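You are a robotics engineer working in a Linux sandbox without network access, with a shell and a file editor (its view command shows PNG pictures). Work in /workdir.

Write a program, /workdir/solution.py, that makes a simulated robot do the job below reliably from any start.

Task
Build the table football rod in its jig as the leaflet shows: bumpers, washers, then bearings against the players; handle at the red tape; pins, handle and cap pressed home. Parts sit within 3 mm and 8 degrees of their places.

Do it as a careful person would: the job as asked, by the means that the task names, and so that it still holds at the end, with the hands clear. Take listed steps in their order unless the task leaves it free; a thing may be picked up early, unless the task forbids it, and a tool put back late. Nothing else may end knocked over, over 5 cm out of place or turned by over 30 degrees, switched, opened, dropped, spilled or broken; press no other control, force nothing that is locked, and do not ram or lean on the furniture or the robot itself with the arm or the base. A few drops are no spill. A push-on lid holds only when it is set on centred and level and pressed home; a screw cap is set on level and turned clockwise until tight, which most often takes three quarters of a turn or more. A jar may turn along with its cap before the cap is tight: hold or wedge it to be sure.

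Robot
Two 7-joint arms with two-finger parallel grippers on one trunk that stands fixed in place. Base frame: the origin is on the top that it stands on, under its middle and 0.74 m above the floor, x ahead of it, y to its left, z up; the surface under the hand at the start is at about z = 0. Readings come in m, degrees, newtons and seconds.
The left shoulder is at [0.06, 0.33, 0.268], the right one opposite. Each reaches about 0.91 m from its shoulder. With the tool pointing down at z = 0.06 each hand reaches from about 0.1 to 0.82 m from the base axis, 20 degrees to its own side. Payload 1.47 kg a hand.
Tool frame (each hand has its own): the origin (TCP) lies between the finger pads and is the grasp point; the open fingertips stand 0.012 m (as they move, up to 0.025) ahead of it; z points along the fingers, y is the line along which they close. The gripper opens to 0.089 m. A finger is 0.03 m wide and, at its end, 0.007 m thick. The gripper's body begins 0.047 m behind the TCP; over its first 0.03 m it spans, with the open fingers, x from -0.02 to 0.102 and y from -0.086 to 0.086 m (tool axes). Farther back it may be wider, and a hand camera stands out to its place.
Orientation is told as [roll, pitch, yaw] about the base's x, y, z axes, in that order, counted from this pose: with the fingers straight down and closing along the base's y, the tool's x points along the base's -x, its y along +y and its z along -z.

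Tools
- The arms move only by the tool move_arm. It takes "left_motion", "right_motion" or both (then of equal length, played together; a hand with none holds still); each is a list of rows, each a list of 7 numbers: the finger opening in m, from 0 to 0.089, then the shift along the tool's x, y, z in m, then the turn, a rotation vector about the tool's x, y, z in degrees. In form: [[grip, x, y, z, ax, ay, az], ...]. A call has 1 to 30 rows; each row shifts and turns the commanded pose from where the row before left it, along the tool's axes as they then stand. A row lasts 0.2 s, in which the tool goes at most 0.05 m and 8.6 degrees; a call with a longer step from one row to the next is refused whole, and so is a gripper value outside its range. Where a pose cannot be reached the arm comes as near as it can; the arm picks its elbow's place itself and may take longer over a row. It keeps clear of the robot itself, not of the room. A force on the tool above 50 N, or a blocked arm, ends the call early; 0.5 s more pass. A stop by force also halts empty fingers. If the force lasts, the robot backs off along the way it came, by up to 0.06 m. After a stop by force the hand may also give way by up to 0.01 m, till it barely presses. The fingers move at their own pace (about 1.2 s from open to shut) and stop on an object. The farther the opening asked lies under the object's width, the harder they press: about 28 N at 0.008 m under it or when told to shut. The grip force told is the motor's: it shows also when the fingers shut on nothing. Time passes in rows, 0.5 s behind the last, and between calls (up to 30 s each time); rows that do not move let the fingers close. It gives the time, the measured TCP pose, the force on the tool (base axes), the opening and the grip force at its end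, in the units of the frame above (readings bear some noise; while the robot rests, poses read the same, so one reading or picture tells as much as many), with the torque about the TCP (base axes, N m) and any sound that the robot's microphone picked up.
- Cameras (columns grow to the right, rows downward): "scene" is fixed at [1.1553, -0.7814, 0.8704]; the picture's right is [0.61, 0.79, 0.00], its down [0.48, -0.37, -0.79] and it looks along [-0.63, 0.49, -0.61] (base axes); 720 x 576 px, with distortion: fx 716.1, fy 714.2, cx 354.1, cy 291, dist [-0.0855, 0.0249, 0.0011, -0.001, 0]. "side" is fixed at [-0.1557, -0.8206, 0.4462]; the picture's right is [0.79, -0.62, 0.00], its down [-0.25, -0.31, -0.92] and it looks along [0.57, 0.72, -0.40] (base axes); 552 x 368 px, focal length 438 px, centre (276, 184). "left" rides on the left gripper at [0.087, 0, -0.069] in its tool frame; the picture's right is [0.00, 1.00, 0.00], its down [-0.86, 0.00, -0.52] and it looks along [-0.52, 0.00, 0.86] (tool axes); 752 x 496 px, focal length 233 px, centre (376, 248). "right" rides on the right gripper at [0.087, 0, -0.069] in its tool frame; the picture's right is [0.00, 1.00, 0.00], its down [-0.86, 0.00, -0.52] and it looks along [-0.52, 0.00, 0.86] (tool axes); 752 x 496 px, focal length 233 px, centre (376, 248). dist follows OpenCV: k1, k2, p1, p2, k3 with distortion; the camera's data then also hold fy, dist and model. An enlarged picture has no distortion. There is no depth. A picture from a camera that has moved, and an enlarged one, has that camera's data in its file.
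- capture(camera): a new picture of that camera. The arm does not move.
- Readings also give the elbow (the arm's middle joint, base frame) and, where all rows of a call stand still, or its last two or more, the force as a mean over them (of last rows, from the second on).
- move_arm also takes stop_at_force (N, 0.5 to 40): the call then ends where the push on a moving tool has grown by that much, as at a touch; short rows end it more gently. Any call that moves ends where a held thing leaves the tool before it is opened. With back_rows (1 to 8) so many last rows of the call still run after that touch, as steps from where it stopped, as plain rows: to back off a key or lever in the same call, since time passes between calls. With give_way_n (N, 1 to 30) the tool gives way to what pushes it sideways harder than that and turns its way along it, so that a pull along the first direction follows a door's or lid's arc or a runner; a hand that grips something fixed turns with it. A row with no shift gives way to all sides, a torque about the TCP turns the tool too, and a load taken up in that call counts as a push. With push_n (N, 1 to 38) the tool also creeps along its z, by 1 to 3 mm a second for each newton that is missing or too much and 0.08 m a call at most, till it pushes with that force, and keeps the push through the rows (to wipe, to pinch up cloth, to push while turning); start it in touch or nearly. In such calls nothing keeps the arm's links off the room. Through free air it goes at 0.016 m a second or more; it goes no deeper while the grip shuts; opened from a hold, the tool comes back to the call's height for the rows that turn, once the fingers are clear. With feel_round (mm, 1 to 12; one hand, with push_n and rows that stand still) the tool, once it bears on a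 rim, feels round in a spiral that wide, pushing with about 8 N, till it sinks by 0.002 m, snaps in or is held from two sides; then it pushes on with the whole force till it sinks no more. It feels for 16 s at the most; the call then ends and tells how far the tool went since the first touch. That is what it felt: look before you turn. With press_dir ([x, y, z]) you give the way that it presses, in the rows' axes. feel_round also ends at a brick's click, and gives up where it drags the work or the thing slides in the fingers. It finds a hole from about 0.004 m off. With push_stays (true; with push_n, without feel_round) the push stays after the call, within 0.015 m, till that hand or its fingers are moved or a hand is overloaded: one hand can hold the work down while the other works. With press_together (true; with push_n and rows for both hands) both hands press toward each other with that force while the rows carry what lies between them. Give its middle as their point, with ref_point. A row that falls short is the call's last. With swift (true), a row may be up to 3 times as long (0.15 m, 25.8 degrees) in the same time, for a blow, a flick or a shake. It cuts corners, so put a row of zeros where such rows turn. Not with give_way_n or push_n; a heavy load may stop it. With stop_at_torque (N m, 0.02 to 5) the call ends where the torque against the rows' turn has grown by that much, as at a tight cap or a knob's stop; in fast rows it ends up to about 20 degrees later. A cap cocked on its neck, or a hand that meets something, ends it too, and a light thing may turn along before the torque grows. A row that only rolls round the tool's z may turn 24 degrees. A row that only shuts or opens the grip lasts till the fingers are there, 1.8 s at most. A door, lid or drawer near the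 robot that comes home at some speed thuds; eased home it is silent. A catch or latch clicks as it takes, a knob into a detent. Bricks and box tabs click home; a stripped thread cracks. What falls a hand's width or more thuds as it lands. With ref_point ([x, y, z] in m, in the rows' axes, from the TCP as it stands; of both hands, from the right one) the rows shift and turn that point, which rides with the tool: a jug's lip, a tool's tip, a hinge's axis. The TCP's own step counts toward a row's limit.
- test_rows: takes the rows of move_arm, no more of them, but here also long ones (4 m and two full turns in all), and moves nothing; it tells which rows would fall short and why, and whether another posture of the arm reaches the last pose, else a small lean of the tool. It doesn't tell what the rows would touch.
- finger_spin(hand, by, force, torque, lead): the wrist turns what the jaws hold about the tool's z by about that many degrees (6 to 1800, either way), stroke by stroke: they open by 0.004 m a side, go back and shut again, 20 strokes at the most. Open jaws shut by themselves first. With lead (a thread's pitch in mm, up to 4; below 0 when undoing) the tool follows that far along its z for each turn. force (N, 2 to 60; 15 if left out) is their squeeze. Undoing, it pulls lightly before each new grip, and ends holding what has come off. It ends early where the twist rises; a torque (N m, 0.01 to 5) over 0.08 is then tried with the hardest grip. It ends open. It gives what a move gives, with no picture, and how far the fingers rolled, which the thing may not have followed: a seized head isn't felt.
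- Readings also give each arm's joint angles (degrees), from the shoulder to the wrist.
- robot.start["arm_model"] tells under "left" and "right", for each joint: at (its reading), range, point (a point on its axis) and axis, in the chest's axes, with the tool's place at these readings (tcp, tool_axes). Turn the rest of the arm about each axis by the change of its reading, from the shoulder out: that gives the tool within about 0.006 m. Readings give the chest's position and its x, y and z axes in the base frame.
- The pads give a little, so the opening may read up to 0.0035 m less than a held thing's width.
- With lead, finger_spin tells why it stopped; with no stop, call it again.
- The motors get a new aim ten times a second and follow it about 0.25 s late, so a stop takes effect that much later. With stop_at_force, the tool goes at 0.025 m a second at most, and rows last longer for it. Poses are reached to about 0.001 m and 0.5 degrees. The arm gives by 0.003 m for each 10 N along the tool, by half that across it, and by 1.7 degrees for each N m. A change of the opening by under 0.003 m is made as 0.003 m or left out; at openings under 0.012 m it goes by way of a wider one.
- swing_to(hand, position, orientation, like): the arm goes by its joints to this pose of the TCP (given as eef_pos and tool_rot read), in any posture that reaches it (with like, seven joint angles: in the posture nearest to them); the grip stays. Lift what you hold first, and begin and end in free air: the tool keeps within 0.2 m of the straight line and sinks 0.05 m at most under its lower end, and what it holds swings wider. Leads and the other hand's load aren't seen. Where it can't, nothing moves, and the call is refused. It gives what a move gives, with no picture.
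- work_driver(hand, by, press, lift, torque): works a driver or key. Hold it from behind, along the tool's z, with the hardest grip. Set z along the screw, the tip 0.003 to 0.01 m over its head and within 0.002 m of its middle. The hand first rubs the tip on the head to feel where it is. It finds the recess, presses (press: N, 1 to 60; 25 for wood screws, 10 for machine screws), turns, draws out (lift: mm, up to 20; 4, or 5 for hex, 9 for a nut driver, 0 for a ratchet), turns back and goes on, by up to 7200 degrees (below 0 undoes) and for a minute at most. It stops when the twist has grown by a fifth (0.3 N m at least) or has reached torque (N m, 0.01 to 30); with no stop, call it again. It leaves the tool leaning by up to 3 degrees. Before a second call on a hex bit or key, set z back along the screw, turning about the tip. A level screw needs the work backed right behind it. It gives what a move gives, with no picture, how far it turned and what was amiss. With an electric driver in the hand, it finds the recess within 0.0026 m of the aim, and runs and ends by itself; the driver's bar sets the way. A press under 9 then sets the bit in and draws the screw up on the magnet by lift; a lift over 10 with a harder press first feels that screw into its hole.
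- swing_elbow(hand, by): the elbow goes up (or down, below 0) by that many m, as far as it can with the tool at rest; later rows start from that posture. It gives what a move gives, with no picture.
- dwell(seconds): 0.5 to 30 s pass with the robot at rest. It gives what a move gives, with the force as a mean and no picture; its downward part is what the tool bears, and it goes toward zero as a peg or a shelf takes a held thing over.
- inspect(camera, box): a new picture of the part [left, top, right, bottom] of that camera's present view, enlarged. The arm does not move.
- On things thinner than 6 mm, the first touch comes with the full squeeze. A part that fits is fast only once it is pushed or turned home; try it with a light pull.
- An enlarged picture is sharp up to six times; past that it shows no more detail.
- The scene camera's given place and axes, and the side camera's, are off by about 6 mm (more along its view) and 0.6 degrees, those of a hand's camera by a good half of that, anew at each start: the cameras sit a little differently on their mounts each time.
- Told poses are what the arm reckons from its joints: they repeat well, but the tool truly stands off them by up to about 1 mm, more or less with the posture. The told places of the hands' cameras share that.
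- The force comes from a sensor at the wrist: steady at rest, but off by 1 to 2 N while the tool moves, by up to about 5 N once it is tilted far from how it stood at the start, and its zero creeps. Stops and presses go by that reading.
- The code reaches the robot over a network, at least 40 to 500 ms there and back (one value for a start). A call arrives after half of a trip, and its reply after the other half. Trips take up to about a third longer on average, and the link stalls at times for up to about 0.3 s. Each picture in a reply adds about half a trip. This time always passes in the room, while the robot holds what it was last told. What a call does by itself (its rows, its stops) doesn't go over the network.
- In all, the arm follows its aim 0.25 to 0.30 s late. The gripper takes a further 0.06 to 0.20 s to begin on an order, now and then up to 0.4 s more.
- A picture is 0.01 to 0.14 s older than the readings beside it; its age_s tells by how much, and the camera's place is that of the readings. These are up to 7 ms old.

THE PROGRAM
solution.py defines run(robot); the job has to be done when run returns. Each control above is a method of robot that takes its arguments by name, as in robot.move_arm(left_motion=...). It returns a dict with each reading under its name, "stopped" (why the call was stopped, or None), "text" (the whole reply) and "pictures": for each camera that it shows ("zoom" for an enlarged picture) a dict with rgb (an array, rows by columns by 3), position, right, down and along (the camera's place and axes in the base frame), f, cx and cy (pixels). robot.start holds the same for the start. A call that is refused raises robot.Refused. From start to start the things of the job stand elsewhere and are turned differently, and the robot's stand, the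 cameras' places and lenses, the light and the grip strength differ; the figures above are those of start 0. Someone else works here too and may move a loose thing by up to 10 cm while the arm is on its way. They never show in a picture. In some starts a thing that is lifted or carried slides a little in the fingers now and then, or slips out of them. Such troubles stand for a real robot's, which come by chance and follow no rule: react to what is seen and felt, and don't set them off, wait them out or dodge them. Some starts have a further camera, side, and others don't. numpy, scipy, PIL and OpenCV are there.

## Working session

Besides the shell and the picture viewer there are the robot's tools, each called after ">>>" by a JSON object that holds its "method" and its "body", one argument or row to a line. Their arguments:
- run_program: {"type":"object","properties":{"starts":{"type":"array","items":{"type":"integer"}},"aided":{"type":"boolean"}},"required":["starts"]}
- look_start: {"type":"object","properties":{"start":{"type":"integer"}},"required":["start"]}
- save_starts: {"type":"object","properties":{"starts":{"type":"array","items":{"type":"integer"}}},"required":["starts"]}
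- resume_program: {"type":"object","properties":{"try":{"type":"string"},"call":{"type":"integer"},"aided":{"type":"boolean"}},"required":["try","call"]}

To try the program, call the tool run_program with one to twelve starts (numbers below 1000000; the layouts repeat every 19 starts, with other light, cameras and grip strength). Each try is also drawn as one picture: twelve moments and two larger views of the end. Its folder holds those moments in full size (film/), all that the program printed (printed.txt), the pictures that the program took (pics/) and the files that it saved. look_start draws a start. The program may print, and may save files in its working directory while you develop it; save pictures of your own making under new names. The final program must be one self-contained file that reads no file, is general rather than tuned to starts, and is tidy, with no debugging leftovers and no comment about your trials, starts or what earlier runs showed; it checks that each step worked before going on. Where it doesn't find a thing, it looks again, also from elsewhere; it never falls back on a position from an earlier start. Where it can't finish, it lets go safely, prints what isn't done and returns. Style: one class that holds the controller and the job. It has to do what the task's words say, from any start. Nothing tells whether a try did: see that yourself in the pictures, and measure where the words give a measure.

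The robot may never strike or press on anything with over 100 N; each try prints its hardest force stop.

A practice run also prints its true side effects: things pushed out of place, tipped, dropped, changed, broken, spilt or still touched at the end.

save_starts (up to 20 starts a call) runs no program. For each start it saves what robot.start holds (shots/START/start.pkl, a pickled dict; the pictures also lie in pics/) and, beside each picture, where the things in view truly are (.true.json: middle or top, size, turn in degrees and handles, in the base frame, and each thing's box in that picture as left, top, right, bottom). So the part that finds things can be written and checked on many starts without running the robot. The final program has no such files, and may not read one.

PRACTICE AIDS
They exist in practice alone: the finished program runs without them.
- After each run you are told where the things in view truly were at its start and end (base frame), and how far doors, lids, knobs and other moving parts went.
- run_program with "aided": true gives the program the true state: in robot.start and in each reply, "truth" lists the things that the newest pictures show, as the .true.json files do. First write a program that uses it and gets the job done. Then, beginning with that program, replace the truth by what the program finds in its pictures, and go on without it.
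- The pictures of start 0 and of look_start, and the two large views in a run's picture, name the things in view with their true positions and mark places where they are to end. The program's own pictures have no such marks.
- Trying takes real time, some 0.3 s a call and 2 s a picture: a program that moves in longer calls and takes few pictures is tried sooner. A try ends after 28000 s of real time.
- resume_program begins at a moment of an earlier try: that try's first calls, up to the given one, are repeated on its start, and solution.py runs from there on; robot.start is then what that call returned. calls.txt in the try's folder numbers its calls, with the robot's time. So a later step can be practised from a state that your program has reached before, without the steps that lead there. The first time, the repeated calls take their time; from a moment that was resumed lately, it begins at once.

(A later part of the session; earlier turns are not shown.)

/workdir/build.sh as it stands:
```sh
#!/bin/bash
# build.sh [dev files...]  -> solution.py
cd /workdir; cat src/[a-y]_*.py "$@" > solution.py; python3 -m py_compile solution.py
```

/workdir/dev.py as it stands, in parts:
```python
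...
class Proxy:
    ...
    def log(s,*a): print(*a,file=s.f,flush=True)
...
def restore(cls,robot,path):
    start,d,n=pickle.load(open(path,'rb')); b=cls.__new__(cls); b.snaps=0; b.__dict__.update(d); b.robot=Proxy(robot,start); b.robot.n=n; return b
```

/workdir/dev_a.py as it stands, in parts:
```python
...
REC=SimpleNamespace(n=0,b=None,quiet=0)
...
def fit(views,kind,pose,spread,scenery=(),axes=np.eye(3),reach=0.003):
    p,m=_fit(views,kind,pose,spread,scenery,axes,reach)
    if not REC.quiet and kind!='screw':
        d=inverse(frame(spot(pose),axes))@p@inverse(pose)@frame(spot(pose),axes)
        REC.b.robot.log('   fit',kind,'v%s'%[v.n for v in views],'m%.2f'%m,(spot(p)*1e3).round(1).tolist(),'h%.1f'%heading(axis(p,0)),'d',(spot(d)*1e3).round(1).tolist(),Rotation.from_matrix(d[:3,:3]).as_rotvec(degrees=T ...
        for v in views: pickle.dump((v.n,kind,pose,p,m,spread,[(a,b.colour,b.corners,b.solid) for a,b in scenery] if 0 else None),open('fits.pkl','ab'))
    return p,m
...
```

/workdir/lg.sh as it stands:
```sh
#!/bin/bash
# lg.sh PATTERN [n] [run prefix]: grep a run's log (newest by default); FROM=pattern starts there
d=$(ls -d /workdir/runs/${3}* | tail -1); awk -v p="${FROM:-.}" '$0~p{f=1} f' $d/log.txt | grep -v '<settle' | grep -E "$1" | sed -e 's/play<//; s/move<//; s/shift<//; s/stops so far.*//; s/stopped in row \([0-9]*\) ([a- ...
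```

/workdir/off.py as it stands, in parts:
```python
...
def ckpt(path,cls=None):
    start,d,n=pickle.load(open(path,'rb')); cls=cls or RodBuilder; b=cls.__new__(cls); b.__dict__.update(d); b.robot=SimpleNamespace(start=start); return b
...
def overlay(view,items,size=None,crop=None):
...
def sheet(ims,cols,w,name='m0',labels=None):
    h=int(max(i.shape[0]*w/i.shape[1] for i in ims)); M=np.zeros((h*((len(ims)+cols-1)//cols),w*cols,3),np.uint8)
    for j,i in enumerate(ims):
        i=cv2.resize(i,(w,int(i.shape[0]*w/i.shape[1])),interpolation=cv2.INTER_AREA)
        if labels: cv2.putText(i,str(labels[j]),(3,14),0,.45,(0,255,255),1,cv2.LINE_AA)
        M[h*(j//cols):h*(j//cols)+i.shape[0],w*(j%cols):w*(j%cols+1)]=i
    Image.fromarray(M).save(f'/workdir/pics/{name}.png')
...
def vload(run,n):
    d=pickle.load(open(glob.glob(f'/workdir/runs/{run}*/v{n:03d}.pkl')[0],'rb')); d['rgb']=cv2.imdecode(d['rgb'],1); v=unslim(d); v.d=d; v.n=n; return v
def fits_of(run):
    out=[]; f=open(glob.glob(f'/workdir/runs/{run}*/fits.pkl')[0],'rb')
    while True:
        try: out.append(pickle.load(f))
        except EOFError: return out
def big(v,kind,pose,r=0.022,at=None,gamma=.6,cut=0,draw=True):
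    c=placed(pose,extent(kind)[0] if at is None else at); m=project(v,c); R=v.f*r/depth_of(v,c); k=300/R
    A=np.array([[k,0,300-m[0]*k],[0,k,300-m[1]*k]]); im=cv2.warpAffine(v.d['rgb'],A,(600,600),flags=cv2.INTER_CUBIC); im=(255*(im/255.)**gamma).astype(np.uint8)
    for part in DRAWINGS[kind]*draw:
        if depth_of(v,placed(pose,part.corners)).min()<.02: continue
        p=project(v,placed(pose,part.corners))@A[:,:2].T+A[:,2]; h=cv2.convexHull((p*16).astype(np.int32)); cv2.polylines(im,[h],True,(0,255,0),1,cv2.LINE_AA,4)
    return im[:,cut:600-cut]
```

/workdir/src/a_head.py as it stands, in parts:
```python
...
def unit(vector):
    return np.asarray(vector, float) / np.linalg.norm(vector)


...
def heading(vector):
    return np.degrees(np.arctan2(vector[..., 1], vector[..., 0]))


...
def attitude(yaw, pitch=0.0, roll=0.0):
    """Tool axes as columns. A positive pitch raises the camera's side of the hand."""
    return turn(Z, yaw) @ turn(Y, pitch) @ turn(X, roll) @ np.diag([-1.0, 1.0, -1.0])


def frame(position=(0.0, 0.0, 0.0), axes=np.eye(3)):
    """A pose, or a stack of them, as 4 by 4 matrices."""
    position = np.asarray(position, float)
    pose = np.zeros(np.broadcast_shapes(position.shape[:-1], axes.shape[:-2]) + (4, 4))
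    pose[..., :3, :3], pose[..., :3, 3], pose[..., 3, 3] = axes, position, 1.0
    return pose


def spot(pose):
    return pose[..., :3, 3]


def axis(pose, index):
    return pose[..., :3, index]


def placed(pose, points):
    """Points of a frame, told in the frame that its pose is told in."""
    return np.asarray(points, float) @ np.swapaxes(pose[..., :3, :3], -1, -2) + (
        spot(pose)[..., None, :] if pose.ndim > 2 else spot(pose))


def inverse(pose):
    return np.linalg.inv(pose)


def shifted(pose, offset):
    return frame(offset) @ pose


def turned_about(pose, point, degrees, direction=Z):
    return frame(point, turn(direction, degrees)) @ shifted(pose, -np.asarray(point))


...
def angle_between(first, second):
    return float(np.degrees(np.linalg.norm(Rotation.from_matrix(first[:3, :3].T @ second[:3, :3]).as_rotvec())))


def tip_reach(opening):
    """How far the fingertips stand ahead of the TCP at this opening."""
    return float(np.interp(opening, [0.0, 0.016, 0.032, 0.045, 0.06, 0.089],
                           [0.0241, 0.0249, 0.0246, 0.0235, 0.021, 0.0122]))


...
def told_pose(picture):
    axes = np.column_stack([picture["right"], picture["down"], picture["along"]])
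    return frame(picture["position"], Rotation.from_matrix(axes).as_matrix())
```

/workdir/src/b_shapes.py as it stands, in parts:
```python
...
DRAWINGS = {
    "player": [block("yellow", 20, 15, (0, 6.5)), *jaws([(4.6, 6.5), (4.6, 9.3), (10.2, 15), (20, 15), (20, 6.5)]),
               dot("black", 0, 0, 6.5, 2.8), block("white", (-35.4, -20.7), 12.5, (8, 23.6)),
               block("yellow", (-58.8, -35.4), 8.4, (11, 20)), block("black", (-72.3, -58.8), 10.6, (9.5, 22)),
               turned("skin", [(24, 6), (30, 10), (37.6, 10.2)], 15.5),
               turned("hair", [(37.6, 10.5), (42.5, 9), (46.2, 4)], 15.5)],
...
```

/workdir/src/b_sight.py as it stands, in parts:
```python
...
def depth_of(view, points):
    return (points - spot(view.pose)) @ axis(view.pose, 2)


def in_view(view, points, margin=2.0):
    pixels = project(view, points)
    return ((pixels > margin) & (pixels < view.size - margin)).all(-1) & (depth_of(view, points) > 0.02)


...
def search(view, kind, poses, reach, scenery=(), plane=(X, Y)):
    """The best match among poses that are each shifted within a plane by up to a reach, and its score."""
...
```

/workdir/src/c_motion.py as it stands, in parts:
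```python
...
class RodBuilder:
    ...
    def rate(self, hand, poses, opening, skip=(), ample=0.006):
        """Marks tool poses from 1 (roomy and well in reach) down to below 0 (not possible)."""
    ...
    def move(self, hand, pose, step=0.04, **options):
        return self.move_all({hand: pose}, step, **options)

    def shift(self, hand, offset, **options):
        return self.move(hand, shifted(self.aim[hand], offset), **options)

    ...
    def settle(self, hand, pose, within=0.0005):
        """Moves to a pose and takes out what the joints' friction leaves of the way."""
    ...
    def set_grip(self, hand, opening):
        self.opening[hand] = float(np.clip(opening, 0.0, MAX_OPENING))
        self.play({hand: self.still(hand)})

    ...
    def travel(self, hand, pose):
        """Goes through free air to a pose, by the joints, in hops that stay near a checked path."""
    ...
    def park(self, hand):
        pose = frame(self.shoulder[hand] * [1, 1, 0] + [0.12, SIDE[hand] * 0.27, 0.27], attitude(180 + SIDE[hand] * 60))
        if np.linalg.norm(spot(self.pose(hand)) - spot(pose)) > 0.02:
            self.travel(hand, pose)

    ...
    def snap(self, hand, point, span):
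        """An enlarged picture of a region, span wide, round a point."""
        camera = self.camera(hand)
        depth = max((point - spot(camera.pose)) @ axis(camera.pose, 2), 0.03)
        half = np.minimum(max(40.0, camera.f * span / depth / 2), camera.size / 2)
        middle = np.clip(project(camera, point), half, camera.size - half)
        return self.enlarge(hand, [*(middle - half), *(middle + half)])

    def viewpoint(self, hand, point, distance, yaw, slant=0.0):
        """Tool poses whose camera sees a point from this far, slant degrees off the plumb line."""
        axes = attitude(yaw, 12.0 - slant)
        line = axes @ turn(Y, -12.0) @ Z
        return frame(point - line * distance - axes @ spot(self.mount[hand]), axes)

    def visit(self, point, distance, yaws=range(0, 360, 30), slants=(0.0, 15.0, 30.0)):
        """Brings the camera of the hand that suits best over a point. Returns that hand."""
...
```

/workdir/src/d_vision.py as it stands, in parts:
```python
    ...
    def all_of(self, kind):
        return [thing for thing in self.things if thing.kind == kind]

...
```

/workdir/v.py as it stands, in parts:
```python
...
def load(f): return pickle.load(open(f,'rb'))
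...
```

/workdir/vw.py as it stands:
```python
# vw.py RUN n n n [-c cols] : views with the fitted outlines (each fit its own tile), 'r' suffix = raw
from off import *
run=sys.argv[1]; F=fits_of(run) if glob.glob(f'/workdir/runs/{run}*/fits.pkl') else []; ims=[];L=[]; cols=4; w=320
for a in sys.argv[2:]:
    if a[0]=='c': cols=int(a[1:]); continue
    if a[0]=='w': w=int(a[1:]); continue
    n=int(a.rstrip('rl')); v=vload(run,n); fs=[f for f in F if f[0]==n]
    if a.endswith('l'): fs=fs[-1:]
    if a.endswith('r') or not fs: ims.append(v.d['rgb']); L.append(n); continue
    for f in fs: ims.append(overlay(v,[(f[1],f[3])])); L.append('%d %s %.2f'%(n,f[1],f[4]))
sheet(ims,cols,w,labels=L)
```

View /workdir/pics/m0.png

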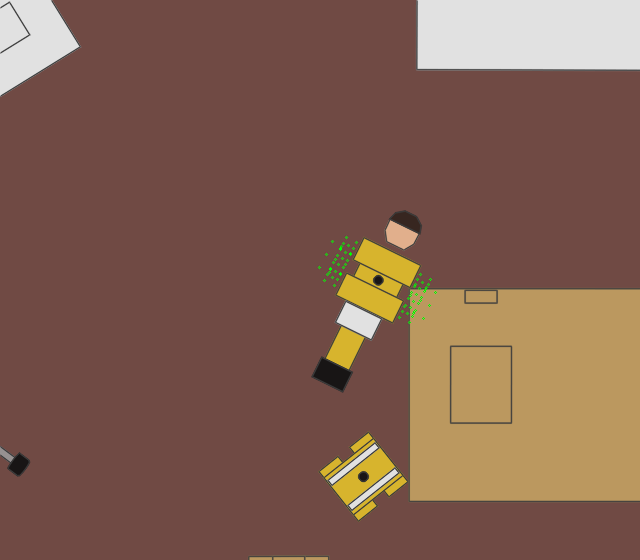

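```bash
cd /workdir && FROM='STEP pin 3' ./lg.sh 'thread <|STEP|fit (gleam|bumper|washer)|PLAN|release|reach' 400 050_start204 | sed 's/move_all<//; s/<fit_pair//' | awk '{k=$1 $2 $3; if(k!=p) print; p=k}' | cut -c1-140 | head -90
```

```text
STEP pin 3 True snaps 3
  PLAN bumper 1 right direct 0.56 w26 dem0.00
  PLAN bumper 2 right direct 0.56 w26 dem0.00
   fit bumper v[88] m0.75 [405.2,-369.9,19.0] h90.3 d [-0.3,0.4,0] [0,0.0,0.6]
   fit bumper v[89] m0.90 [307.8,-626.6,95.3] h90.0 d [-0.7,0,-0.3] [0,0.5,0]
   fit gleam v[89] m0.71 [309.1,-170.4,45.5] h90.0 d [0,0,0] [0,0,0.1]
874 1116s set_grip<release<thread  R p[309.6,-594.8,64.0] r[0,-0.5,-89.9] F[-0.3,0.3,-1.0] w37.6/0   
875 1117s release  R p[309.5,-594.9,79.5] r[0.1,-0.6,-89.9] F[-0.2,0.2,-1.1] w37.6/0   
876 1118s release  R p[309.8,-594.8,114.9] r[0.2,-0.6,-89.9] F[-0.1,0.1,-0.6] w37.6/0   
   fit bumper v[90] m0.81 [309.4,-594.5,45.5] h90.1 d [0.7,0,0.1] [0,0.0,0]
  PLAN bumper 1 right direct 0.55 w26 dem0.00
   fit bumper v[91] m0.70 [473.2,-370.4,19.0] h90.1 d [-0.6,0.4,0] [0,0.0,0.6]
   fit bumper v[92] m0.91 [308.5,284.1,95.0] h-90.2 d [-0.5,0,0.4] [0,0.3,0]
   fit gleam v[92] m0.80 [309.0,-170.4,45.5] h90.0 d [0,0.1,0] [0,0,-0.1]
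   fit bumper v[93] m0.92 [139.2,1.7,63.8] h120.2 d [-2.1,0,-1.2] [0,0.6,0]
993 1266s set_grip<release<put_down<thread  R p[142.0,-2.0,31.0] r[0.1,-0.9,120.2] F[-0.6,0,-0.9] w37.6/0   
994 1267s release  R p[142.0,-2.1,45.8] r[0.1,-0.9,120.2] F[-0.5,0.1,-0.8] w37.6/0   
995 1268s release  R p[141.4,-2.2,81.0] r[0,-1.0,120.2] F[-0.2,0.3,-0.8] w37.6/0   
STEP bumpers False snaps 3
  PLAN bumper 1 left direct 1.18 w26 dem0.00
   fit bumper v[94] m0.38 [141.8,-3.0,13.0] h-59.5 d [3.5,0,0.0] [0,0.0,0.5]
   fit bumper v[95] m0.90 [308.8,285.3,95.7] h-89.6 d [-0.6,0.3,-0.3] [0,0.5,-0.1]
   fit gleam v[95] m0.58 [308.9,-170.4,45.5] h90.2 d [0,0.1,0] [0,0.0,0.2]
1031 1314s set_grip<release<thread  L p[313.4,266.1,61.4] r[19.9,-0.3,89.9] F[-0.6,-0.6,-0.2] w37.6/0   
1032 1315s release  L p[312.6,266.1,76.6] r[19.9,-0.3,89.9] F[-0.2,-0.6,0.2] w37.6/0   
1033 1316s release  L p[312.6,266.0,112.0] r[19.8,-0.3,89.8] F[-0.4,-0.9,-0.1] w37.6/0   
   fit bumper v[96] m0.76 [308.1,266.6,45.5] h-89.8 d [0.2,0.4,0] [0,0.0,0]
   fit bumper v[97] m0.71 [310.8,-371.8,45.4] h90.2 d [-0.4,-1.3,0] [0,0,0]
   fit bumper v[98] m0.75 [309.2,29.9,45.5] h-89.8 d [0.7,0.8,0] [0,0.0,0]
STEP bumpers True snaps 3
  PLAN washer 1 right direct 0.66 w29 dem0.00
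  PLAN washer 2 right direct 0.66 w29 dem0.00
   fit washer v[99] m0.78 [405.1,-418.2,20.5] h90.3 d [-0.1,0.5,0] [0,0.0,0.4]
   fit washer v[100] m0.76 [310.2,-617.2,95.5] h90.4 d [0.2,0.1,0] [0,0.2,0]
   fit gleam v[100] m0.75 [309.0,-170.4,45.5] h90.3 d [0,-0.1,0] [0,0,0.2]
1088 1392s set_grip<release<thread  R p[312.0,-592.1,63.1] r[0,-0.1,-89.6] F[-0.4,0.3,-0.9] w41.3/0   
1089 1393s release  R p[311.7,-592.5,79.1] r[0,-0.2,-89.6] F[-0.1,0.4,-0.6] w41.3/0   
1090 1394s release  R p[312.0,-592.5,114.2] r[0.1,-0.3,-89.6] F[0.1,0.2,-0.4] w41.3/0   
   fit washer v[101] m0.76 [311.6,-592.2,45.5] h90.3 d [-0.4,0,0.1] [0,0,0]
  PLAN washer 1 right direct 0.66 w29 dem0.00
   fit washer v[102] m0.80 [473.3,-418.5,20.5] h89.9 d [-0.2,0.5,0] [0,0.0,-1.0]
   fit washer v[103] m0.16 [306.2,277.3,94.6] h-89.9 d [0.7,0,0.8] [0,-0.2,0]
   fit gleam v[103] m0.44 [309.3,-170.4,45.5] h90.1 d [0,-0.2,0] [0,0,-0.2]
1127 1439s set_grip<release<thread  R p[308.2,252.3,64.6] r[0,0.1,-89.9] F[-0.3,0.2,-0.6] w40.4/0   
1128 1440s release  R p[308.2,251.2,79.2] r[0,0.1,-89.9] F[-0.4,0.3,-0.9] w40.4/0   
1129 1442s release  R p[307.7,251.5,113.8] r[0,0.1,-89.8] F[-0.4,0.3,-0.6] w40.4/0   
   fit washer v[104] m0.11 [308.3,253.4,45.5] h-89.9 d [0,0.1,0] [0,0,0]
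   fit washer v[105] m0.49 [307.8,252.5,45.5] h-89.8 d [0.9,-0.4,0] [0,0,0.0]
   fit washer v[106] m0.76 [310.4,-383.4,45.5] h90.1 d [1.5,-0.6,0] [0,0,-0.1]
   fit washer v[107] m0.04 [308.7,42.9,45.5] h-89.9 d [1.2,0,0] [0,0,0]
   fit washer v[108] m0.31 [308.7,43.9,45.5] h-89.9 d [0.2,0,0] [0,-0.1,0]
   fit washer v[109] m0.07 [308.7,43.1,45.5] h-89.9 d [0.9,0,0] [0,0,0]
STEP washers False snaps 3
  PLAN washer 1 right direct 1.08 w29 dem0.10
   fit washer v[118] m0.02 [660.6,-440.9,14.5] h-110.8 d [0,-0.1,0] [0,0.0,0]
  PLAN washer 1 right direct 1.18 w29 dem0.00
   fit washer v[127] m0.01 [663.8,-444.3,14.5] h-110.8 d [0,0.1,0] [0,0.0,0]
  PLAN washer 1 right direct 1.18 w29 dem0.00
   fit washer v[136] m0.01 [668.0,-447.8,14.5] h-111.0 d [-0.1,-0.1,0] [0,0.0,0]
  PLAN washer 1 right direct 1.18 w29 dem0.00
   fit washer v[145] m0.01 [657.0,-444.9,14.5] h-112.6 d [-0.1,0,0] [0,0.0,0]
  PLAN washer 1 right direct 1.18 w29 dem0.00
   fit washer v[154] m0.02 [664.5,-449.5,14.5] h-112.5 d [0.1,-0.1,0] [0,0.0,0]
  PLAN washer 1 right direct 1.18 w29 dem0.00
   fit washer v[163] m0.02 [668.3,-454.0,14.5] h-112.5 d [0,-0.1,0] [0,0.0,-0.1]
  PLAN washer 1 right direct 1.18 w29 dem0.00
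   fit washer v[172] m0.02 [667.7,-455.5,14.5] h-112.6 d [0,-0.1,0] [0,0.0,0]
  PLAN washer 1 right direct 1.18 w29 dem0.00
   fit washer v[181] m0.02 [667.4,-456.6,14.5] h-112.8 d [0,-0.1,0] [0,0.0,-0.1]
```

```bash
cd /workdir && python3 vw.py 050_start204 92l 103r 104l 105l 107l 108l c3 w400; sed -n '/pic 92/,/pic 93/p' runs/050_start204/log.txt | grep -v 'inspect\|pic' | sed -e 's/play<//; s/move_all<//; s/move<//; s/shift<//; s/stops so far.*//; s/stopped in row \([0-9]*\) ([a-z]* hand): the force on the tool changed.*/r\1/; s/<logged//; s/<insist//g; s/, /,/g' | cut -c1-250 | head -12
```

```text
   fit bumper v[92] m0.91 [308.5,284.1,95.0] h-90.2 d [-0.5,0.0,0.4] [-0.0,0.3,0.0]
   fit bumper v[92] m0.91 [308.7,283.9,94.9] h-92.0 d [-0.6,-0.3,-1.0] [0.0,-1.8,0.1]
   fit gleam v[92] m0.80 [309.0,-170.4,45.5] h90.0 d [0.0,0.1,-0.0] [-0.0,-0.0,-0.1]
906 1153s settle<bring  R p[315.7,289.1,89.0] r[-20.0,-0.2,-90.1] F[0.2,0.0,-1.1] w24.8/4   
907 1154s settle  R p[315.8,289.0,89.1] r[-20.0,-0.2,-90.1] F[-0.1,0.1,-1.0] w24.8/4   
908 1155s settle  R p[316.2,290.2,89.4] r[-20.0,-0.1,-90.1] F[-0.3,0.0,-1.1] w24.8/4   
909 1156s settle  R p[316.2,290.1,89.1] r[-20.0,-0.2,-90.1] F[-0.1,0.0,-0.9] w24.8/4   
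910 1156s settle  R p[316.1,289.2,87.7] r[-20.0,-0.2,-90.1] F[-0.3,0.4,-0.9] w24.8/4   
911 1157s settle  R p[315.9,289.1,88.9] r[-20.0,-0.1,-90.1] F[-0.4,0.1,-1.1] w24.8/4   
912 1158s settle<bring  R p[316.9,286.0,66.5] r[-20.0,0.0,-90.1] F[0.1,-0.6,2.5] w24.8/4   
913 1159s settle  R p[315.7,285.2,61.9] r[-20.1,-0.2,-90.1] F[-0.1,0.3,-0.6] w24.8/4   
914 1160s settle  R p[315.8,285.3,63.3] r[-20.0,-0.1,-90.1] F[-0.3,-0.2,-1.0] w24.8/4   
```

View /workdir/pics/m0.png

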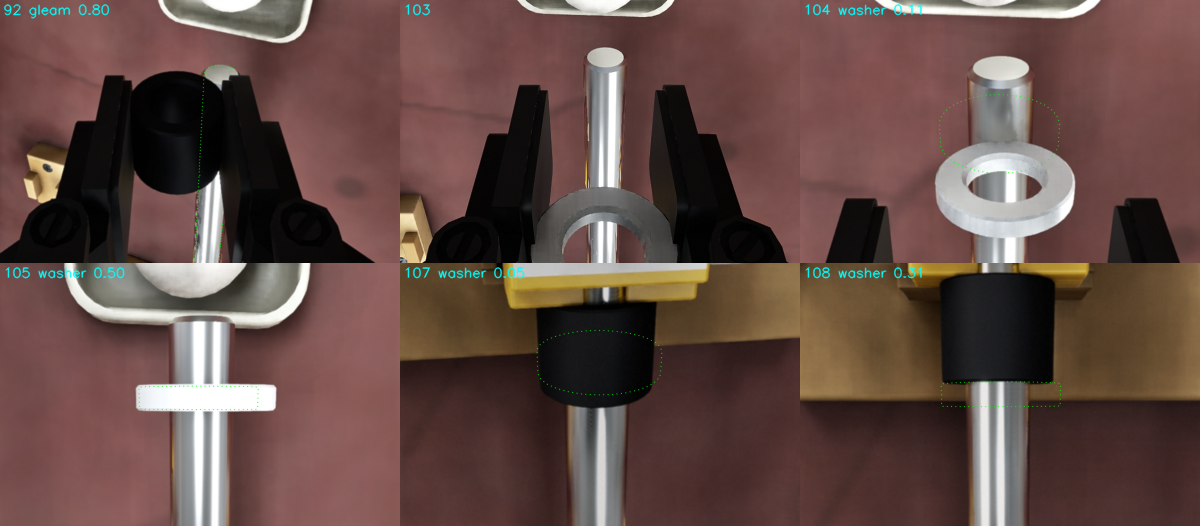

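```bash
cd /workdir && cat > c.sh <<'EOF'
#!/bin/bash
# c.sh RUN FROM TO : compact log between two patterns
sed -n "/$2/,/$3/p" /workdir/runs/$1*/log.txt | grep -v 'inspect\|pic [0-9]' | sed -e 's/play<//; s/move_all<//; s/move<//; s/shift<//; s/stops so far.*//; s/stopped in row \([0-9]*\) ([a-z]* hand): the force on the tool changed.*/r\1/; s/{.stop_at_force.: \([0-9.]*\)}/<\1N>/; s/<logged//; s/<insist//g; s/, /,/g; s/-0\.0\([],]\)/0\1/g; s/\([[,]\)0\.0\([],]\)/\10\2/g; s/^\([0-9]*\) [0-9]*s /\1 /' | cut -c1-${W:-150}
EOF
chmod +x c.sh; ./c.sh 050_start204 'pic 92' 'pic 93' | grep -v '^[0-9]* settle' | grep 'N>\|reach\|DET' | head -16; ./c.sh 050_start204 'pic 102' 'pic 103' | grep -v '^[0-9]* settle'
cat > t9.py <<'EOF'
from off import *
b=ckpt('runs/050_start204/end.pkl'); print([(t.name,(spot(t.pose)*1e3).round(),round(heading(axis(t.pose,0)))) for t in b.all_of('dish')])
v=vload('050_start204',103); h=v.d['hand']; nm,g=v.d['held'][h]; tool=v.d['tool']; pose=tool@inverse(g)
p,s=search(v,'washer',[pose],.03,(),(axis(tool,0),axis(tool,2))); q,m=fit([v],'washer',p,(3,.3,3,.3,10,2),(),tool[:3,:3],.004)
print(s,m,spot(inverse(tool)@pose)*1e3,spot(inverse(tool)@q)*1e3,angle_between(pose,q))
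sheet([overlay(v,[('washer',q)])],1,400)
EOF
python3 t9.py
```

```text
919 thread <6.0N> R p[315.9,277.1,63.9] r[-20.0,0.2,-90.1] F[0,0.5,-1.8] w26.0/7  STOP r13
922 thread <6.0N> R p[317.2,277.4,64.4] r[-20.1,0.1,-90.3] F[-0.5,0.6,-1.0] w26.0/8  STOP r12
929 thread <6.0N> R p[315.1,278.2,63.9] r[-20.0,0,-89.7] F[0.5,0.6,-1.3] w26.0/8  STOP r11
938 thread <6.0N> R p[315.9,275.0,62.9] r[-20.0,-0.3,-89.8] F[-0.7,1.4,-1.4] w26.0/7  STOP r16
947 thread <6.0N> R p[315.8,277.6,65.2] r[-20.0,-0.1,-89.8] F[-0.4,1.6,-2.1] w26.0/7  STOP r12
950 thread <6.0N> R p[318.7,278.1,64.3] r[-20.1,0.2,-90.0] F[-0.3,0.7,-0.6] w26.0/7  STOP r12
959 thread <6.0N> R p[313.5,281.6,64.4] r[-20.1,0,-89.9] F[-0.3,0.3,-0.9] w26.0/7  STOP r7
962 thread <6.0N> R p[317.6,276.6,62.6] r[-20.2,-0.1,-90.0] F[0.3,-0.2,-0.4] w26.0/7  STOP r13
965 thread <6.0N> R p[314.9,274.8,62.9] r[-20.1,0.1,-90.0] F[0.5,1.3,-0.4] w26.0/7  STOP r15
971 thread <6.0N> R p[317.3,277.8,65.4] r[-20.1,0,-90.1] F[-0.5,0.9,-1.6] w26.0/7  STOP r12
976 thread <6.0N> R p[315.1,277.6,65.4] r[-20.0,0,-90.0] F[-0.1,0.9,-1.4] w26.0/7  STOP r13
980 thread <6.0N> R p[316.0,274.8,62.4] r[-20.1,-0.5,-90.0] F[-0.6,1.2,1.4] w26.0/7  STOP r16
984 thread <6.0N> R p[316.1,277.6,65.8] r[-20.1,-0.1,-90.0] F[-0.4,0.4,-1.3] w26.0/8  STOP r12
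   fit washer v[102] m0.80 [473.3,-418.5,20.5] h89.9 d [-0.2,0.5,0] [0,0.0,-1.0]
   fit washer v[102] m0.80 [473.3,-418.5,20.5] h89.9 d [-0.2,0.5,0] [0,0.0,-1.0]
1099 pick <6.0N> R p[473.7,-418.7,56.5] r[0.1,-0.2,89.9] F[-0.3,0.5,-0.6] w49.2/0   
1101 pick <5.0N> R p[473.6,-418.7,39.1] r[0.1,-0.2,89.9] F[-0.2,0.5,-0.7] w49.2/0   
1109 set_grip<pick<fetch<thread  R p[473.9,-417.7,39.0] r[0.1,-0.2,89.9] F[-0.2,0.4,-0.7] w28.8/22   
1110 pick  R p[473.5,-418.7,50.5] r[0.1,-0.2,89.8] F[-0.3,0.2,-0.7] w28.8/21   
1111 pick  R p[473.3,-418.1,88.7] r[0.1,-0.2,89.9] F[-0.2,0.5,-0.9] w28.8/22   
1112 swing<travel<carry<thread<fit_pair  R p[474.1,-418.4,130.0] r[0.1,-0.2,89.9] F[-0.1,0.3,-0.4] w28.8/21 q[-12,-1,0,135,0,46,78]  
1113 swing<travel<carry<thread<fit_pair  R p[431.5,-133.0,160.9] r[-0.1,-0.3,179.9] F[-0.5,-0.5,-0.8] w28.4/21 q[25,-4,3,133,1,51,28]  
1114 swing<travel<carry<thread<fit_pair  R p[430.0,79.6,176.3] r[0,-0.1,-134.8] F[0,0.3,-1.0] w28.1/20 q[48,18,0,102,0,60,3]  
1115 swing<travel<carry<thread<fit_pair  R p[305.6,276.0,153.9] r[0,0.0,-89.9] F[-0.3,0.3,-0.6] w28.1/20 q[69,41,-1,71,1,68,-23]  
1116 swing<travel<carry<thread<fit_pair  R p[306.2,276.1,113.4] r[0,0.0,-89.9] F[-0.2,0.4,-0.8] w28.1/20 q[68,43,-1,74,0,63,-22]  
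1117 travel<carry<thread<fit_pair  R p[306.4,276.1,113.9] r[0,0.0,-89.9] F[-0.3,0.3,-0.8] w28.1/20   
[('dish 1', array([302., 307.,  -0.]), -2)]
0.619300901889801 0.7774540990603866 [ 0.6554 -0.     17.8149] [25.1121  0.0039 46.8616] 27.63135402134732
```

```bash
cd /workdir && cat > t9.py <<'EOF'
from off import *
v=vload('050_start204',103); h=v.d['hand']; nm,g=v.d['held'][h]; tool=v.d['tool']; pose=tool@inverse(g)
ims=[overlay(v,[('washer',pose)])]
R=[]
for a in range(-60,61,15):
  for dx in np.arange(-.02,.021,.01):
    for dz in np.arange(-.03,.011,.01):
        p0=shifted(turned_about(pose,spot(pose),a,axis(tool,1)),axis(tool,0)*dx+axis(tool,2)*dz)
        p,s=search(v,'washer',[p0],.006,(),(axis(tool,0),axis(tool,2))); R.append((s,p))
R.sort(key=lambda r:-r[0])
for s,p in R[:3]:
    q,m=fit([v],'washer',p,(3,.3,3,.3,10,2),(),tool[:3,:3],.004)
    print(round(s,2),round(m,2),spot(inverse(tool)@q)*1e3,angle_between(pose,q)); ims.append(overlay(v,[('washer',q)]))
v=vload('050_start204',100); ims[-1]=v.d['rgb']
sheet(ims,4,330)
EOF
python3 t9.py
```

```text
0.41 0.36 [-14.6125  -0.0419  -2.0624] 27.905141456123516
0.41 0.3 [-15.7822   0.0138  -0.3662] 40.26310454136076
0.41 0.38 [-15.9942  -0.0153  -0.2877] 69.6222910822742
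```

View /workdir/pics/m0.png

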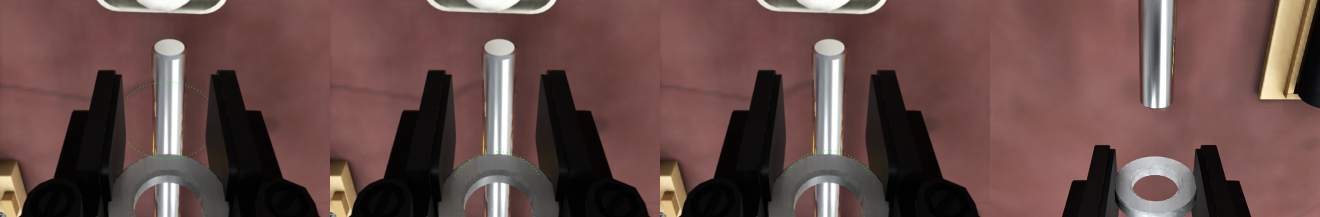

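```bash
cd /workdir && grep -n 'LOST' runs/050_start204/log.txt | head -3; n=$(grep -n 'LOST' runs/050_start204/log.txt | head -1 | cut -d: -f1); sed -n "$((n-14)),$((n+3))p" runs/050_start204/log.txt | grep -v settle | sed -e 's/play<//; s/move_all<//; s/move<//; s/shift<//; s/<logged//; s/<insist//g; s/, /,/g' | cut -c1-260; echo; for r in 201 202 204; do python3 - <<EOF
from off import *
F=fits_of('050_start$r')
out={}
for n,kind,pose,p,m,spread,_ in F:
    if spread==(1.2, 0.3, 1.2, 0.3, 1.5, 0.7): out[n]=[kind,round(m,2),round(np.linalg.norm(spot(p)-spot(pose))*1e3,1)]
    elif n in out and spread[0]==2 and spread[1]==.3: out[n]+=[round(m,2)]
print($r,' '.join('%s:%s'%(n,','.join(map(str,v))) for n,v in out.items()))
EOF
done
```

```text
698:STEP chest 3 LOST
475 632s pick {'stop_at_force': 6.0} L p[139.7,0.7,50.8] r[-0.1,-0.2,180.0] F[-0.5,-0.4,-0.3] w50.0/0   
481 638s pick {'stop_at_force': 5.0} L p[139.5,-0.2,33.7] r[0.0,-0.1,-179.6] F[-0.8,-0.1,-0.5] w50.0/0   
486 644s set_grip<pick<fetch<fit_chest  L p[139.7,-0.3,33.5] r[0.0,-0.1,-179.6] F[-0.6,-0.1,-0.7] w30.0/21   
487 645s pick  L p[139.7,-0.0,46.1] r[0.0,-0.1,-179.5] F[-0.7,-0.2,-0.7] w30.0/22   
488 646s pick  L p[139.8,0.0,84.0] r[0.2,-0.1,-179.5] F[-0.8,-0.1,-0.5] w22.0/0  STOP stopped in row 2 (left hand): the held thing left the tool; the commanded pose is now the measured one 
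STEP chest 3 LOST
489 647s set_grip<release<let_go  L p[139.6,0.1,83.9] r[0.2,-0.1,-179.5] F[-0.7,-0.3,-0.8] w36.0/0   
490 648s release  L p[139.6,0.6,98.9] r[0.2,-0.1,-179.5] F[-1.2,-0.1,-0.4] w36.0/0   
491 649s release  L p[139.9,0.3,134.4] r[0.3,-0.1,-179.6] F[-0.7,-0.1,-0.6] w36.0/0   

201 22:player,0.63,0.6,0.64 34:player,0.67,0.6,0.67 37:player,0.74,0.4,0.74 46:chest,0.84,0.6,0.85 49:chest,0.64,0.1,0.64 52:chest,0.87,0.4,0.87 54:chest,0.86,0.5,0.86 57:pin,0.39,0.4,0.43 59:pin,0.81,0.2,0.81 60:pin,0.56,0.6,0.56 61:pin,0.57,0.4,0.58 62:pin,0.59,0.4,0.58 65:pin,0.48,0.6,0.49 67:pin,0.83,0.6,0.84 68:pin,0.52,1.0,0.52 71:pin,0.6,1.1,0.57 73:pin,0.8,0.3,0.82 74:pin,0.62,0.4,0.63 77:bumper,0.88,0.5,0.8 80:bumper,0.9,0.7,0.93 82:bumper,0.9,1.1,0.91 87:washer,0.81,0.5,0.67 90:washer,0.77,0.4,0.77 92:washer,0.54,0.2,0.54 97:bearing,0.89,0.5,0.89 100:bearing,0.78,0.9,0.79 105:handle,0.86,2.1,0.87 108:cap,0.68,0.7,0.65 110:cap,0.67,0.2,0.51
202 22:player,0.69,0.6,0.69 25:player,0.73,0.3,0.73 28:player,0.7,1.0,0.7 31:chest,0.84,0.9,0.84 39:chest,0.65,0.4,0.65 42:chest,0.63,0.8,0.63 45:chest,0.59,0.5,0.59 48:pin,0.45,0.5,0.69 49:pin,0.73,0.3,0.74 50:pin,0.72,0.3,0.71 51:pin,0.71,0.3,0.73 52:pin,0.72,0.2,0.72 53:pin,0.73,0.3,0.73 54:pin,0.85,0.6,0.86 56:pin,0.83,1.0,0.83 57:pin,0.69,0.5,0.67 60:pin,0.88,0.7,0.77 61:pin,0.75,0.5,0.74 64:pin,0.26,0.6,0.26 66:pin,0.86,0.5,0.89 67:pin,0.51,0.2,0.52 70:bumper,0.85,0.9,0.86 73:bumper,0.92,0.5,0.92 75:bumper,0.9,1.7,0.91 80:washer,0.76,0.5,0.77 83:washer,0.79,0.4,0.78 85:washer,0.53,0.7,0.36 90:bearing,0.89,0.6,0.86 93:bearing,0.79,1.6,0.81 98:handle,0.83,2.5,0.86 101:cap,0.63,1.0,0.66 103:cap,0.63,0.3,0.54
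204 22:player,0.61,0.3,0.6 25:player,0.7,0.5,0.7 37:player,0.7,0.2,0.7 40:pin,0.72,0.3,0.71 51:chest,0.84,0.3,0.85 54:chest,0.89,0.6,0.89 56:chest,0.83,0.7,0.83 59:chest,0.9,0.8,0.9 70:chest,0.84,0.4,0.84 73:pin,0.73,0.2,0.73 74:pin,0.7,1.0,0.7 77:pin,0.82,0.3,0.89 79:pin,0.76,0.5,0.78 80:pin,0.65,0.1,0.64 83:pin,0.46,1.0,0.72 85:pin,0.69,0.5,0.7 86:pin,0.69,0.2,0.69 89:bumper,0.9,0.7,0.9 92:bumper,0.91,0.7,0.91 93:bumper,0.92,2.4,0.93 95:bumper,0.9,0.7,0.9 100:washer,0.76,0.2,0.66 103:washer,0.16,1.1,0.11
```

```bash
cd /workdir && for d in runs/025* runs/050*; do echo $d $(grep -h 'DETECT dish' $d/log.txt | head -1) $(grep -h 'DETECT jig' $d/log.txt | head -1); done
cat > t9.py <<'EOF'
from off import *
import json
ims=[]
for s in range(19):
    P=pickle.load(open(f'shots/{s}/start.pkl','rb'))['pictures']['scene']
    pose=told_pose(P); g=np.stack(np.meshgrid(np.arange(.7,-.7,-.004),np.arange(.70,0.02,-.004))[::-1],-1); g=np.dstack([g,np.full(g.shape[:2],.015)])
    loc=(g-spot(pose))@pose[:3,:3]; K=np.array([[P['f'],0,P['cx']],[0,P.get('fy',P['f']),P['cy']],[0,0,1]])
    px=cv2.projectPoints(loc.reshape(-1,1,3),np.zeros(3),np.zeros(3),K,np.array(P.get('dist',[0]*5),float))[0].reshape(*g.shape[:2],2).astype(np.float32)
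    ims.append(cv2.remap(P['rgb'],px[...,0],px[...,1],cv2.INTER_LINEAR))
sheet(ims,4,350,labels=list(range(19)))
EOF
python3 t9.py
```

```text
runs/025_start0
runs/050_start201 DETECT dish [([540, 366, 0], 10)] DETECT jig [([311, -65, 0], 0)]
runs/050_start202 DETECT dish [([536, 332, 0], 4)] DETECT jig [([315, -68, 0], -1)]
runs/050_start204 DETECT dish [([302, 307, 0], -2)] DETECT jig [([313, -174, 0], 0)]
runs/050_start213 DETECT dish [([532, 498, 0], 32)] DETECT jig [([307, 40, 0], 0)]
```

View /workdir/pics/m0.png

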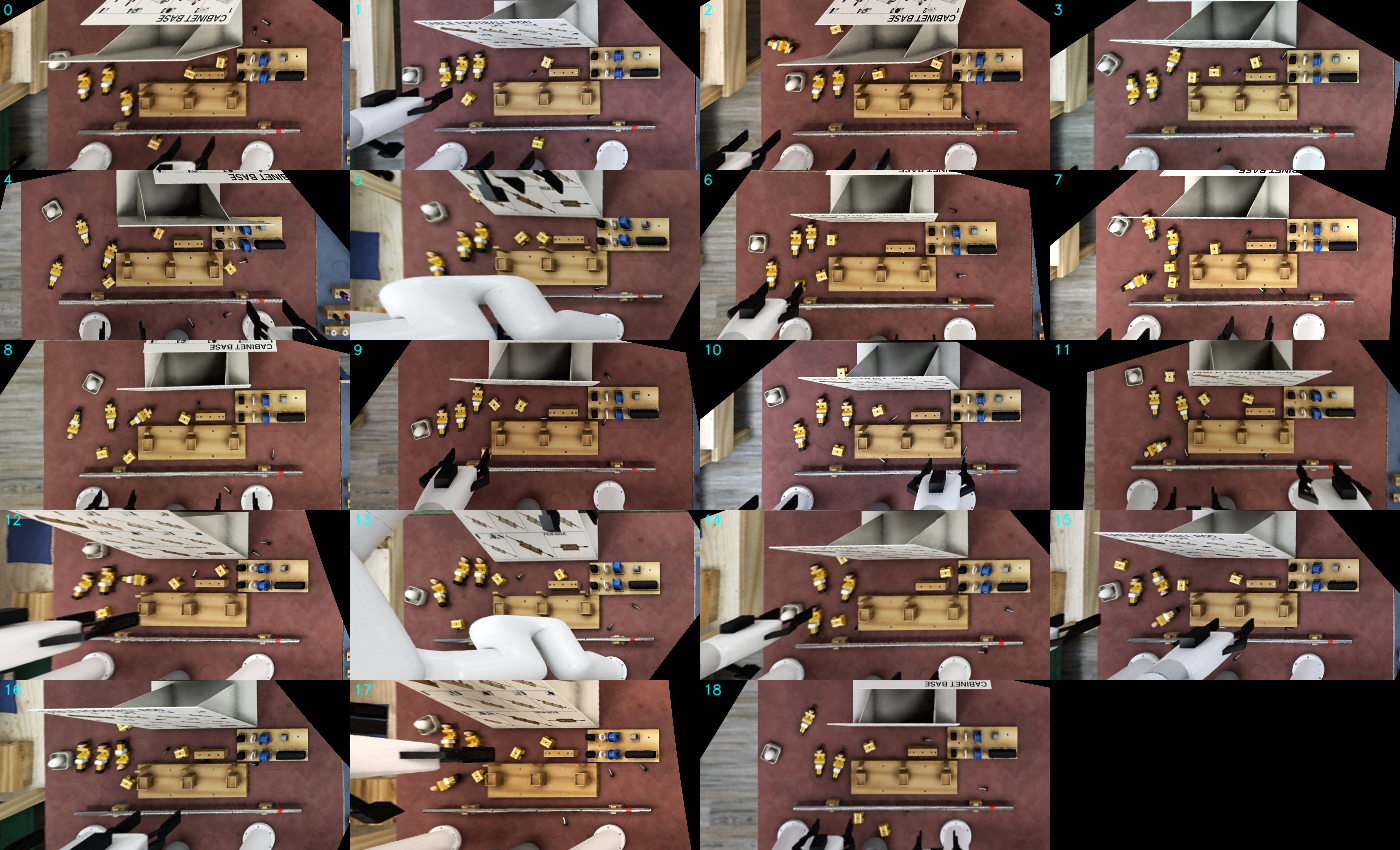

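```bash
cd /workdir && cat > t9.py <<'EOF'
from off import *
b=ckpt('runs/050_start204/end.pkl'); d=b.all_of('dish')[0]
c=[]
for n in range(1,118):
    try: v=vload('050_start204',n)
    except Exception: continue
    pts=placed(d.pose,DRAWINGS['dish'][0].corners)
    if in_view(v,pts).all(): c.append((v.f/depth_of(v,spot(d.pose)),n,unit(spot(v.pose)-spot(d.pose)).round(2)))
c.sort(key=lambda r:-r[0]); print([(round(a),n,u.tolist()) for a,n,u in c[:14]])
c=c[:3]+sorted(c,key=lambda r:r[2][2])[:1]
sheet([big(vload('050_start204',n),'dish',d.pose,.06,gamma=1) for _,n,_ in c],4,340,labels=[n for _,n,_ in c])
EOF
python3 t9.py; grep -n CHECKPOINT runs/050_start204/log.txt | tr '\n' ' '
```

```text
[(3238, 95, [0.18, -0.5, 0.85]), (1144, 32, [0.15, -0.32, 0.94]), (1144, 114, [0.15, -0.32, 0.94]), (1143, 65, [0.15, -0.32, 0.94]), (1138, 5, [0.16, -0.32, 0.93])]
100:CHECKPOINT ck_player_1 64 150:CHECKPOINT ck_player_2 99 196:CHECKPOINT ck_player_3 131 288:CHECKPOINT ck_room_for_the_rod 197 324:CHECKPOINT ck_rod 222 478:CHECKPOINT ck_chest_1 325 531:CHECKPOINT ck_chest_2 360 618:CHECKPOINT ck_chest_3 421 782:CHECKPOINT ck_pin_1 547 885:CHECKPOINT ck_pin_2 630 1021:CHECKPOINT ck_pin_3 738 1142:CHECKPOINT ck_bumpers 833 1411:CHECKPOINT ck_washers 1058 1964:CHECKPOINT end 1458 
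```

View /workdir/pics/m0.png

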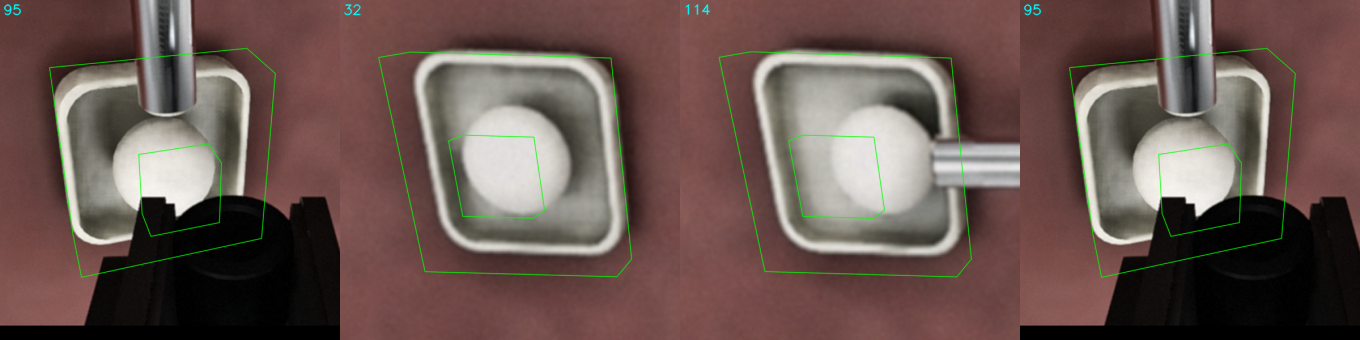

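```bash
cd /workdir && cat > dev_r.py <<'EOF'
def run(robot):
    b=restore(Dev,robot,glob.glob('/workdir/runs/050_start204/ck_bumpers.pkl')[0]); REC.b=b; L=b.robot.log
    d=b.all_of('dish')[0]; p=spot(d.pose)+Z*.015
    b.park('right')
    for yaw,sl in ((180,0),(90,50),(270,50),(0,35),(180,40)):
        pose=b.viewpoint('left',p,.17,yaw,sl); m=b.rate('left',pose[None],.04)[0]; L('RATE',yaw,sl,m)
        if m>0: b.travel('left',pose); b.snap('left',p,.11)
    b.set_grip('left',0.0)
    t=frame([spot(d.pose)[0]-.045,spot(d.pose)[1],.004+tip_reach(0)],attitude(90))
    b.travel('left',shifted(t,Z*.06)); b.settle('left',shifted(t,Z*.03)); b.move('left',t,step=.005,stop_at_force=4.0)
    for i in range(4): b.shift('left',X*.01,step=.004,stop_at_force=8.0)
    b.shift('left',-X*.005); b.shift('left',Z*.06)
    h=b.visit(p,.2); b.snap(h,p,.2)
EOF
./build.sh dev.py dev_a.py dev_r.py
```

```text
(no output)
```

>>> {"method": "resume_program", "body": {
  "try": "050_start204",
  "call": 833
}}

```text
start 204: the program ran to its end; ended at 1094 s after 25 calls; force stops 0; side effects: none; picture: runs/051_start204/film.png
truly, at the start (base frame, m): football player middle [0.408, 0.083, 0.013], turned -100.0 degrees; player chest middle [0.27, 0.126, 0.007], turned -168.0 degrees; football player middle [0.444, 0.195, 0.013], turned -71.0 degrees; player chest middle [0.46, -0.299, 0.007], turned 8.0 degrees; football player middle [0.278, 0.213, 0.013], turned -85.0 degrees; player chest middle [0.521, 0.107, 0.007], turned 121.0 degrees; player rod middle [0.188, -0.17, 0.022], turned 90.0 degrees; rod bumper middle [0.405, -0.37, 0.019], turned 90.0 degrees; rod bumper middle [0.473, -0.37, 0.019], turned 90.0 degrees; rod washer middle [0.405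, -0.418, 0.021], turned 90.0 degrees; rod washer middle [0.473, -0.418, 0.021], turned 90.0 degrees; rod bearing middle [0.405, -0.466, 0.025], turned -126.0 degrees; rod bearing middle [0.473, -0.466, 0.025], turned -126.0 degrees; end cap middle [0.473, -0.539, 0.017], turned -90.0 degrees; push pin middle [0.229, 0.054, 0.004], turned -174.0 degrees; push pin middle [0.14, -0.44, 0.004], turned 93.0 degrees
truly, at the end (base frame, m): football player middle [0.296, -0.17, 0.043], turned -90.0 degrees; player chest middle [0.31, 0.0, 0.053], turned 90.0 degrees; football player middle [0.296, -0.34, 0.043], turned -90.0 degrees; player chest middle [0.31, -0.334, 0.053], turned 89.0 degrees; football player middle [0.296, 0.0, 0.043], turned -90.0 degrees; player chest middle [0.31, -0.169, 0.053], turned -90.0 degrees; player rod middle [0.31, -0.17, 0.045], turned -180.0 degrees; rod bumper middle [0.405, -0.37, 0.019], turned 90.0 degrees; rod bumper middle [0.473, -0.37, 0.019], turned 90.0 degrees; rod washer middle [0.405, -0.418, 0.021], turned 90.0 degrees; rod washer middle [0.473, -0.418, 0.021], turned 90.0 degrees; rod bearing middle [0.405, -0.466, 0.025], turned -126.0 degrees; rod bearing middle [0.473, -0.466, 0.025], turned -126.0 degrees; end cap middle [0.473, -0.539, 0.017], turned -90.0 degrees; push pin middle [0.31, 0.0, 0.062], turned -64.0 degrees; push pin middle [0.419, -0.163, 0.005], turned 74.0 degrees
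```

```bash
cd /workdir && ./lg.sh 'RATE|N>' 12 | cut -c1-120; cat > t9.py <<'EOF'
from off import *
b=ckpt('runs/050_start204/end.pkl'); d=b.all_of('dish')[0]
ns=sorted(int(f[-7:-4]) for f in glob.glob('runs/051*/v*.pkl'))
V=[vload('051',n) for n in ns]
sheet([v.d['rgb'] for v in V],3,440,labels=ns)
print([(v.n,v.d['rgb'].shape) for v in V])
EOF
python3 t9.py
```

```text
RATE 180 0 -6.714285714285714
RATE 90 50 1.0
RATE 270 50 1.0
RATE 0 35 -6.714285714285714
RATE 180 40 1.0
[(88, (496, 752, 3)), (89, (496, 752, 3)), (90, (496, 752, 3)), (91, (496, 752, 3))]
```

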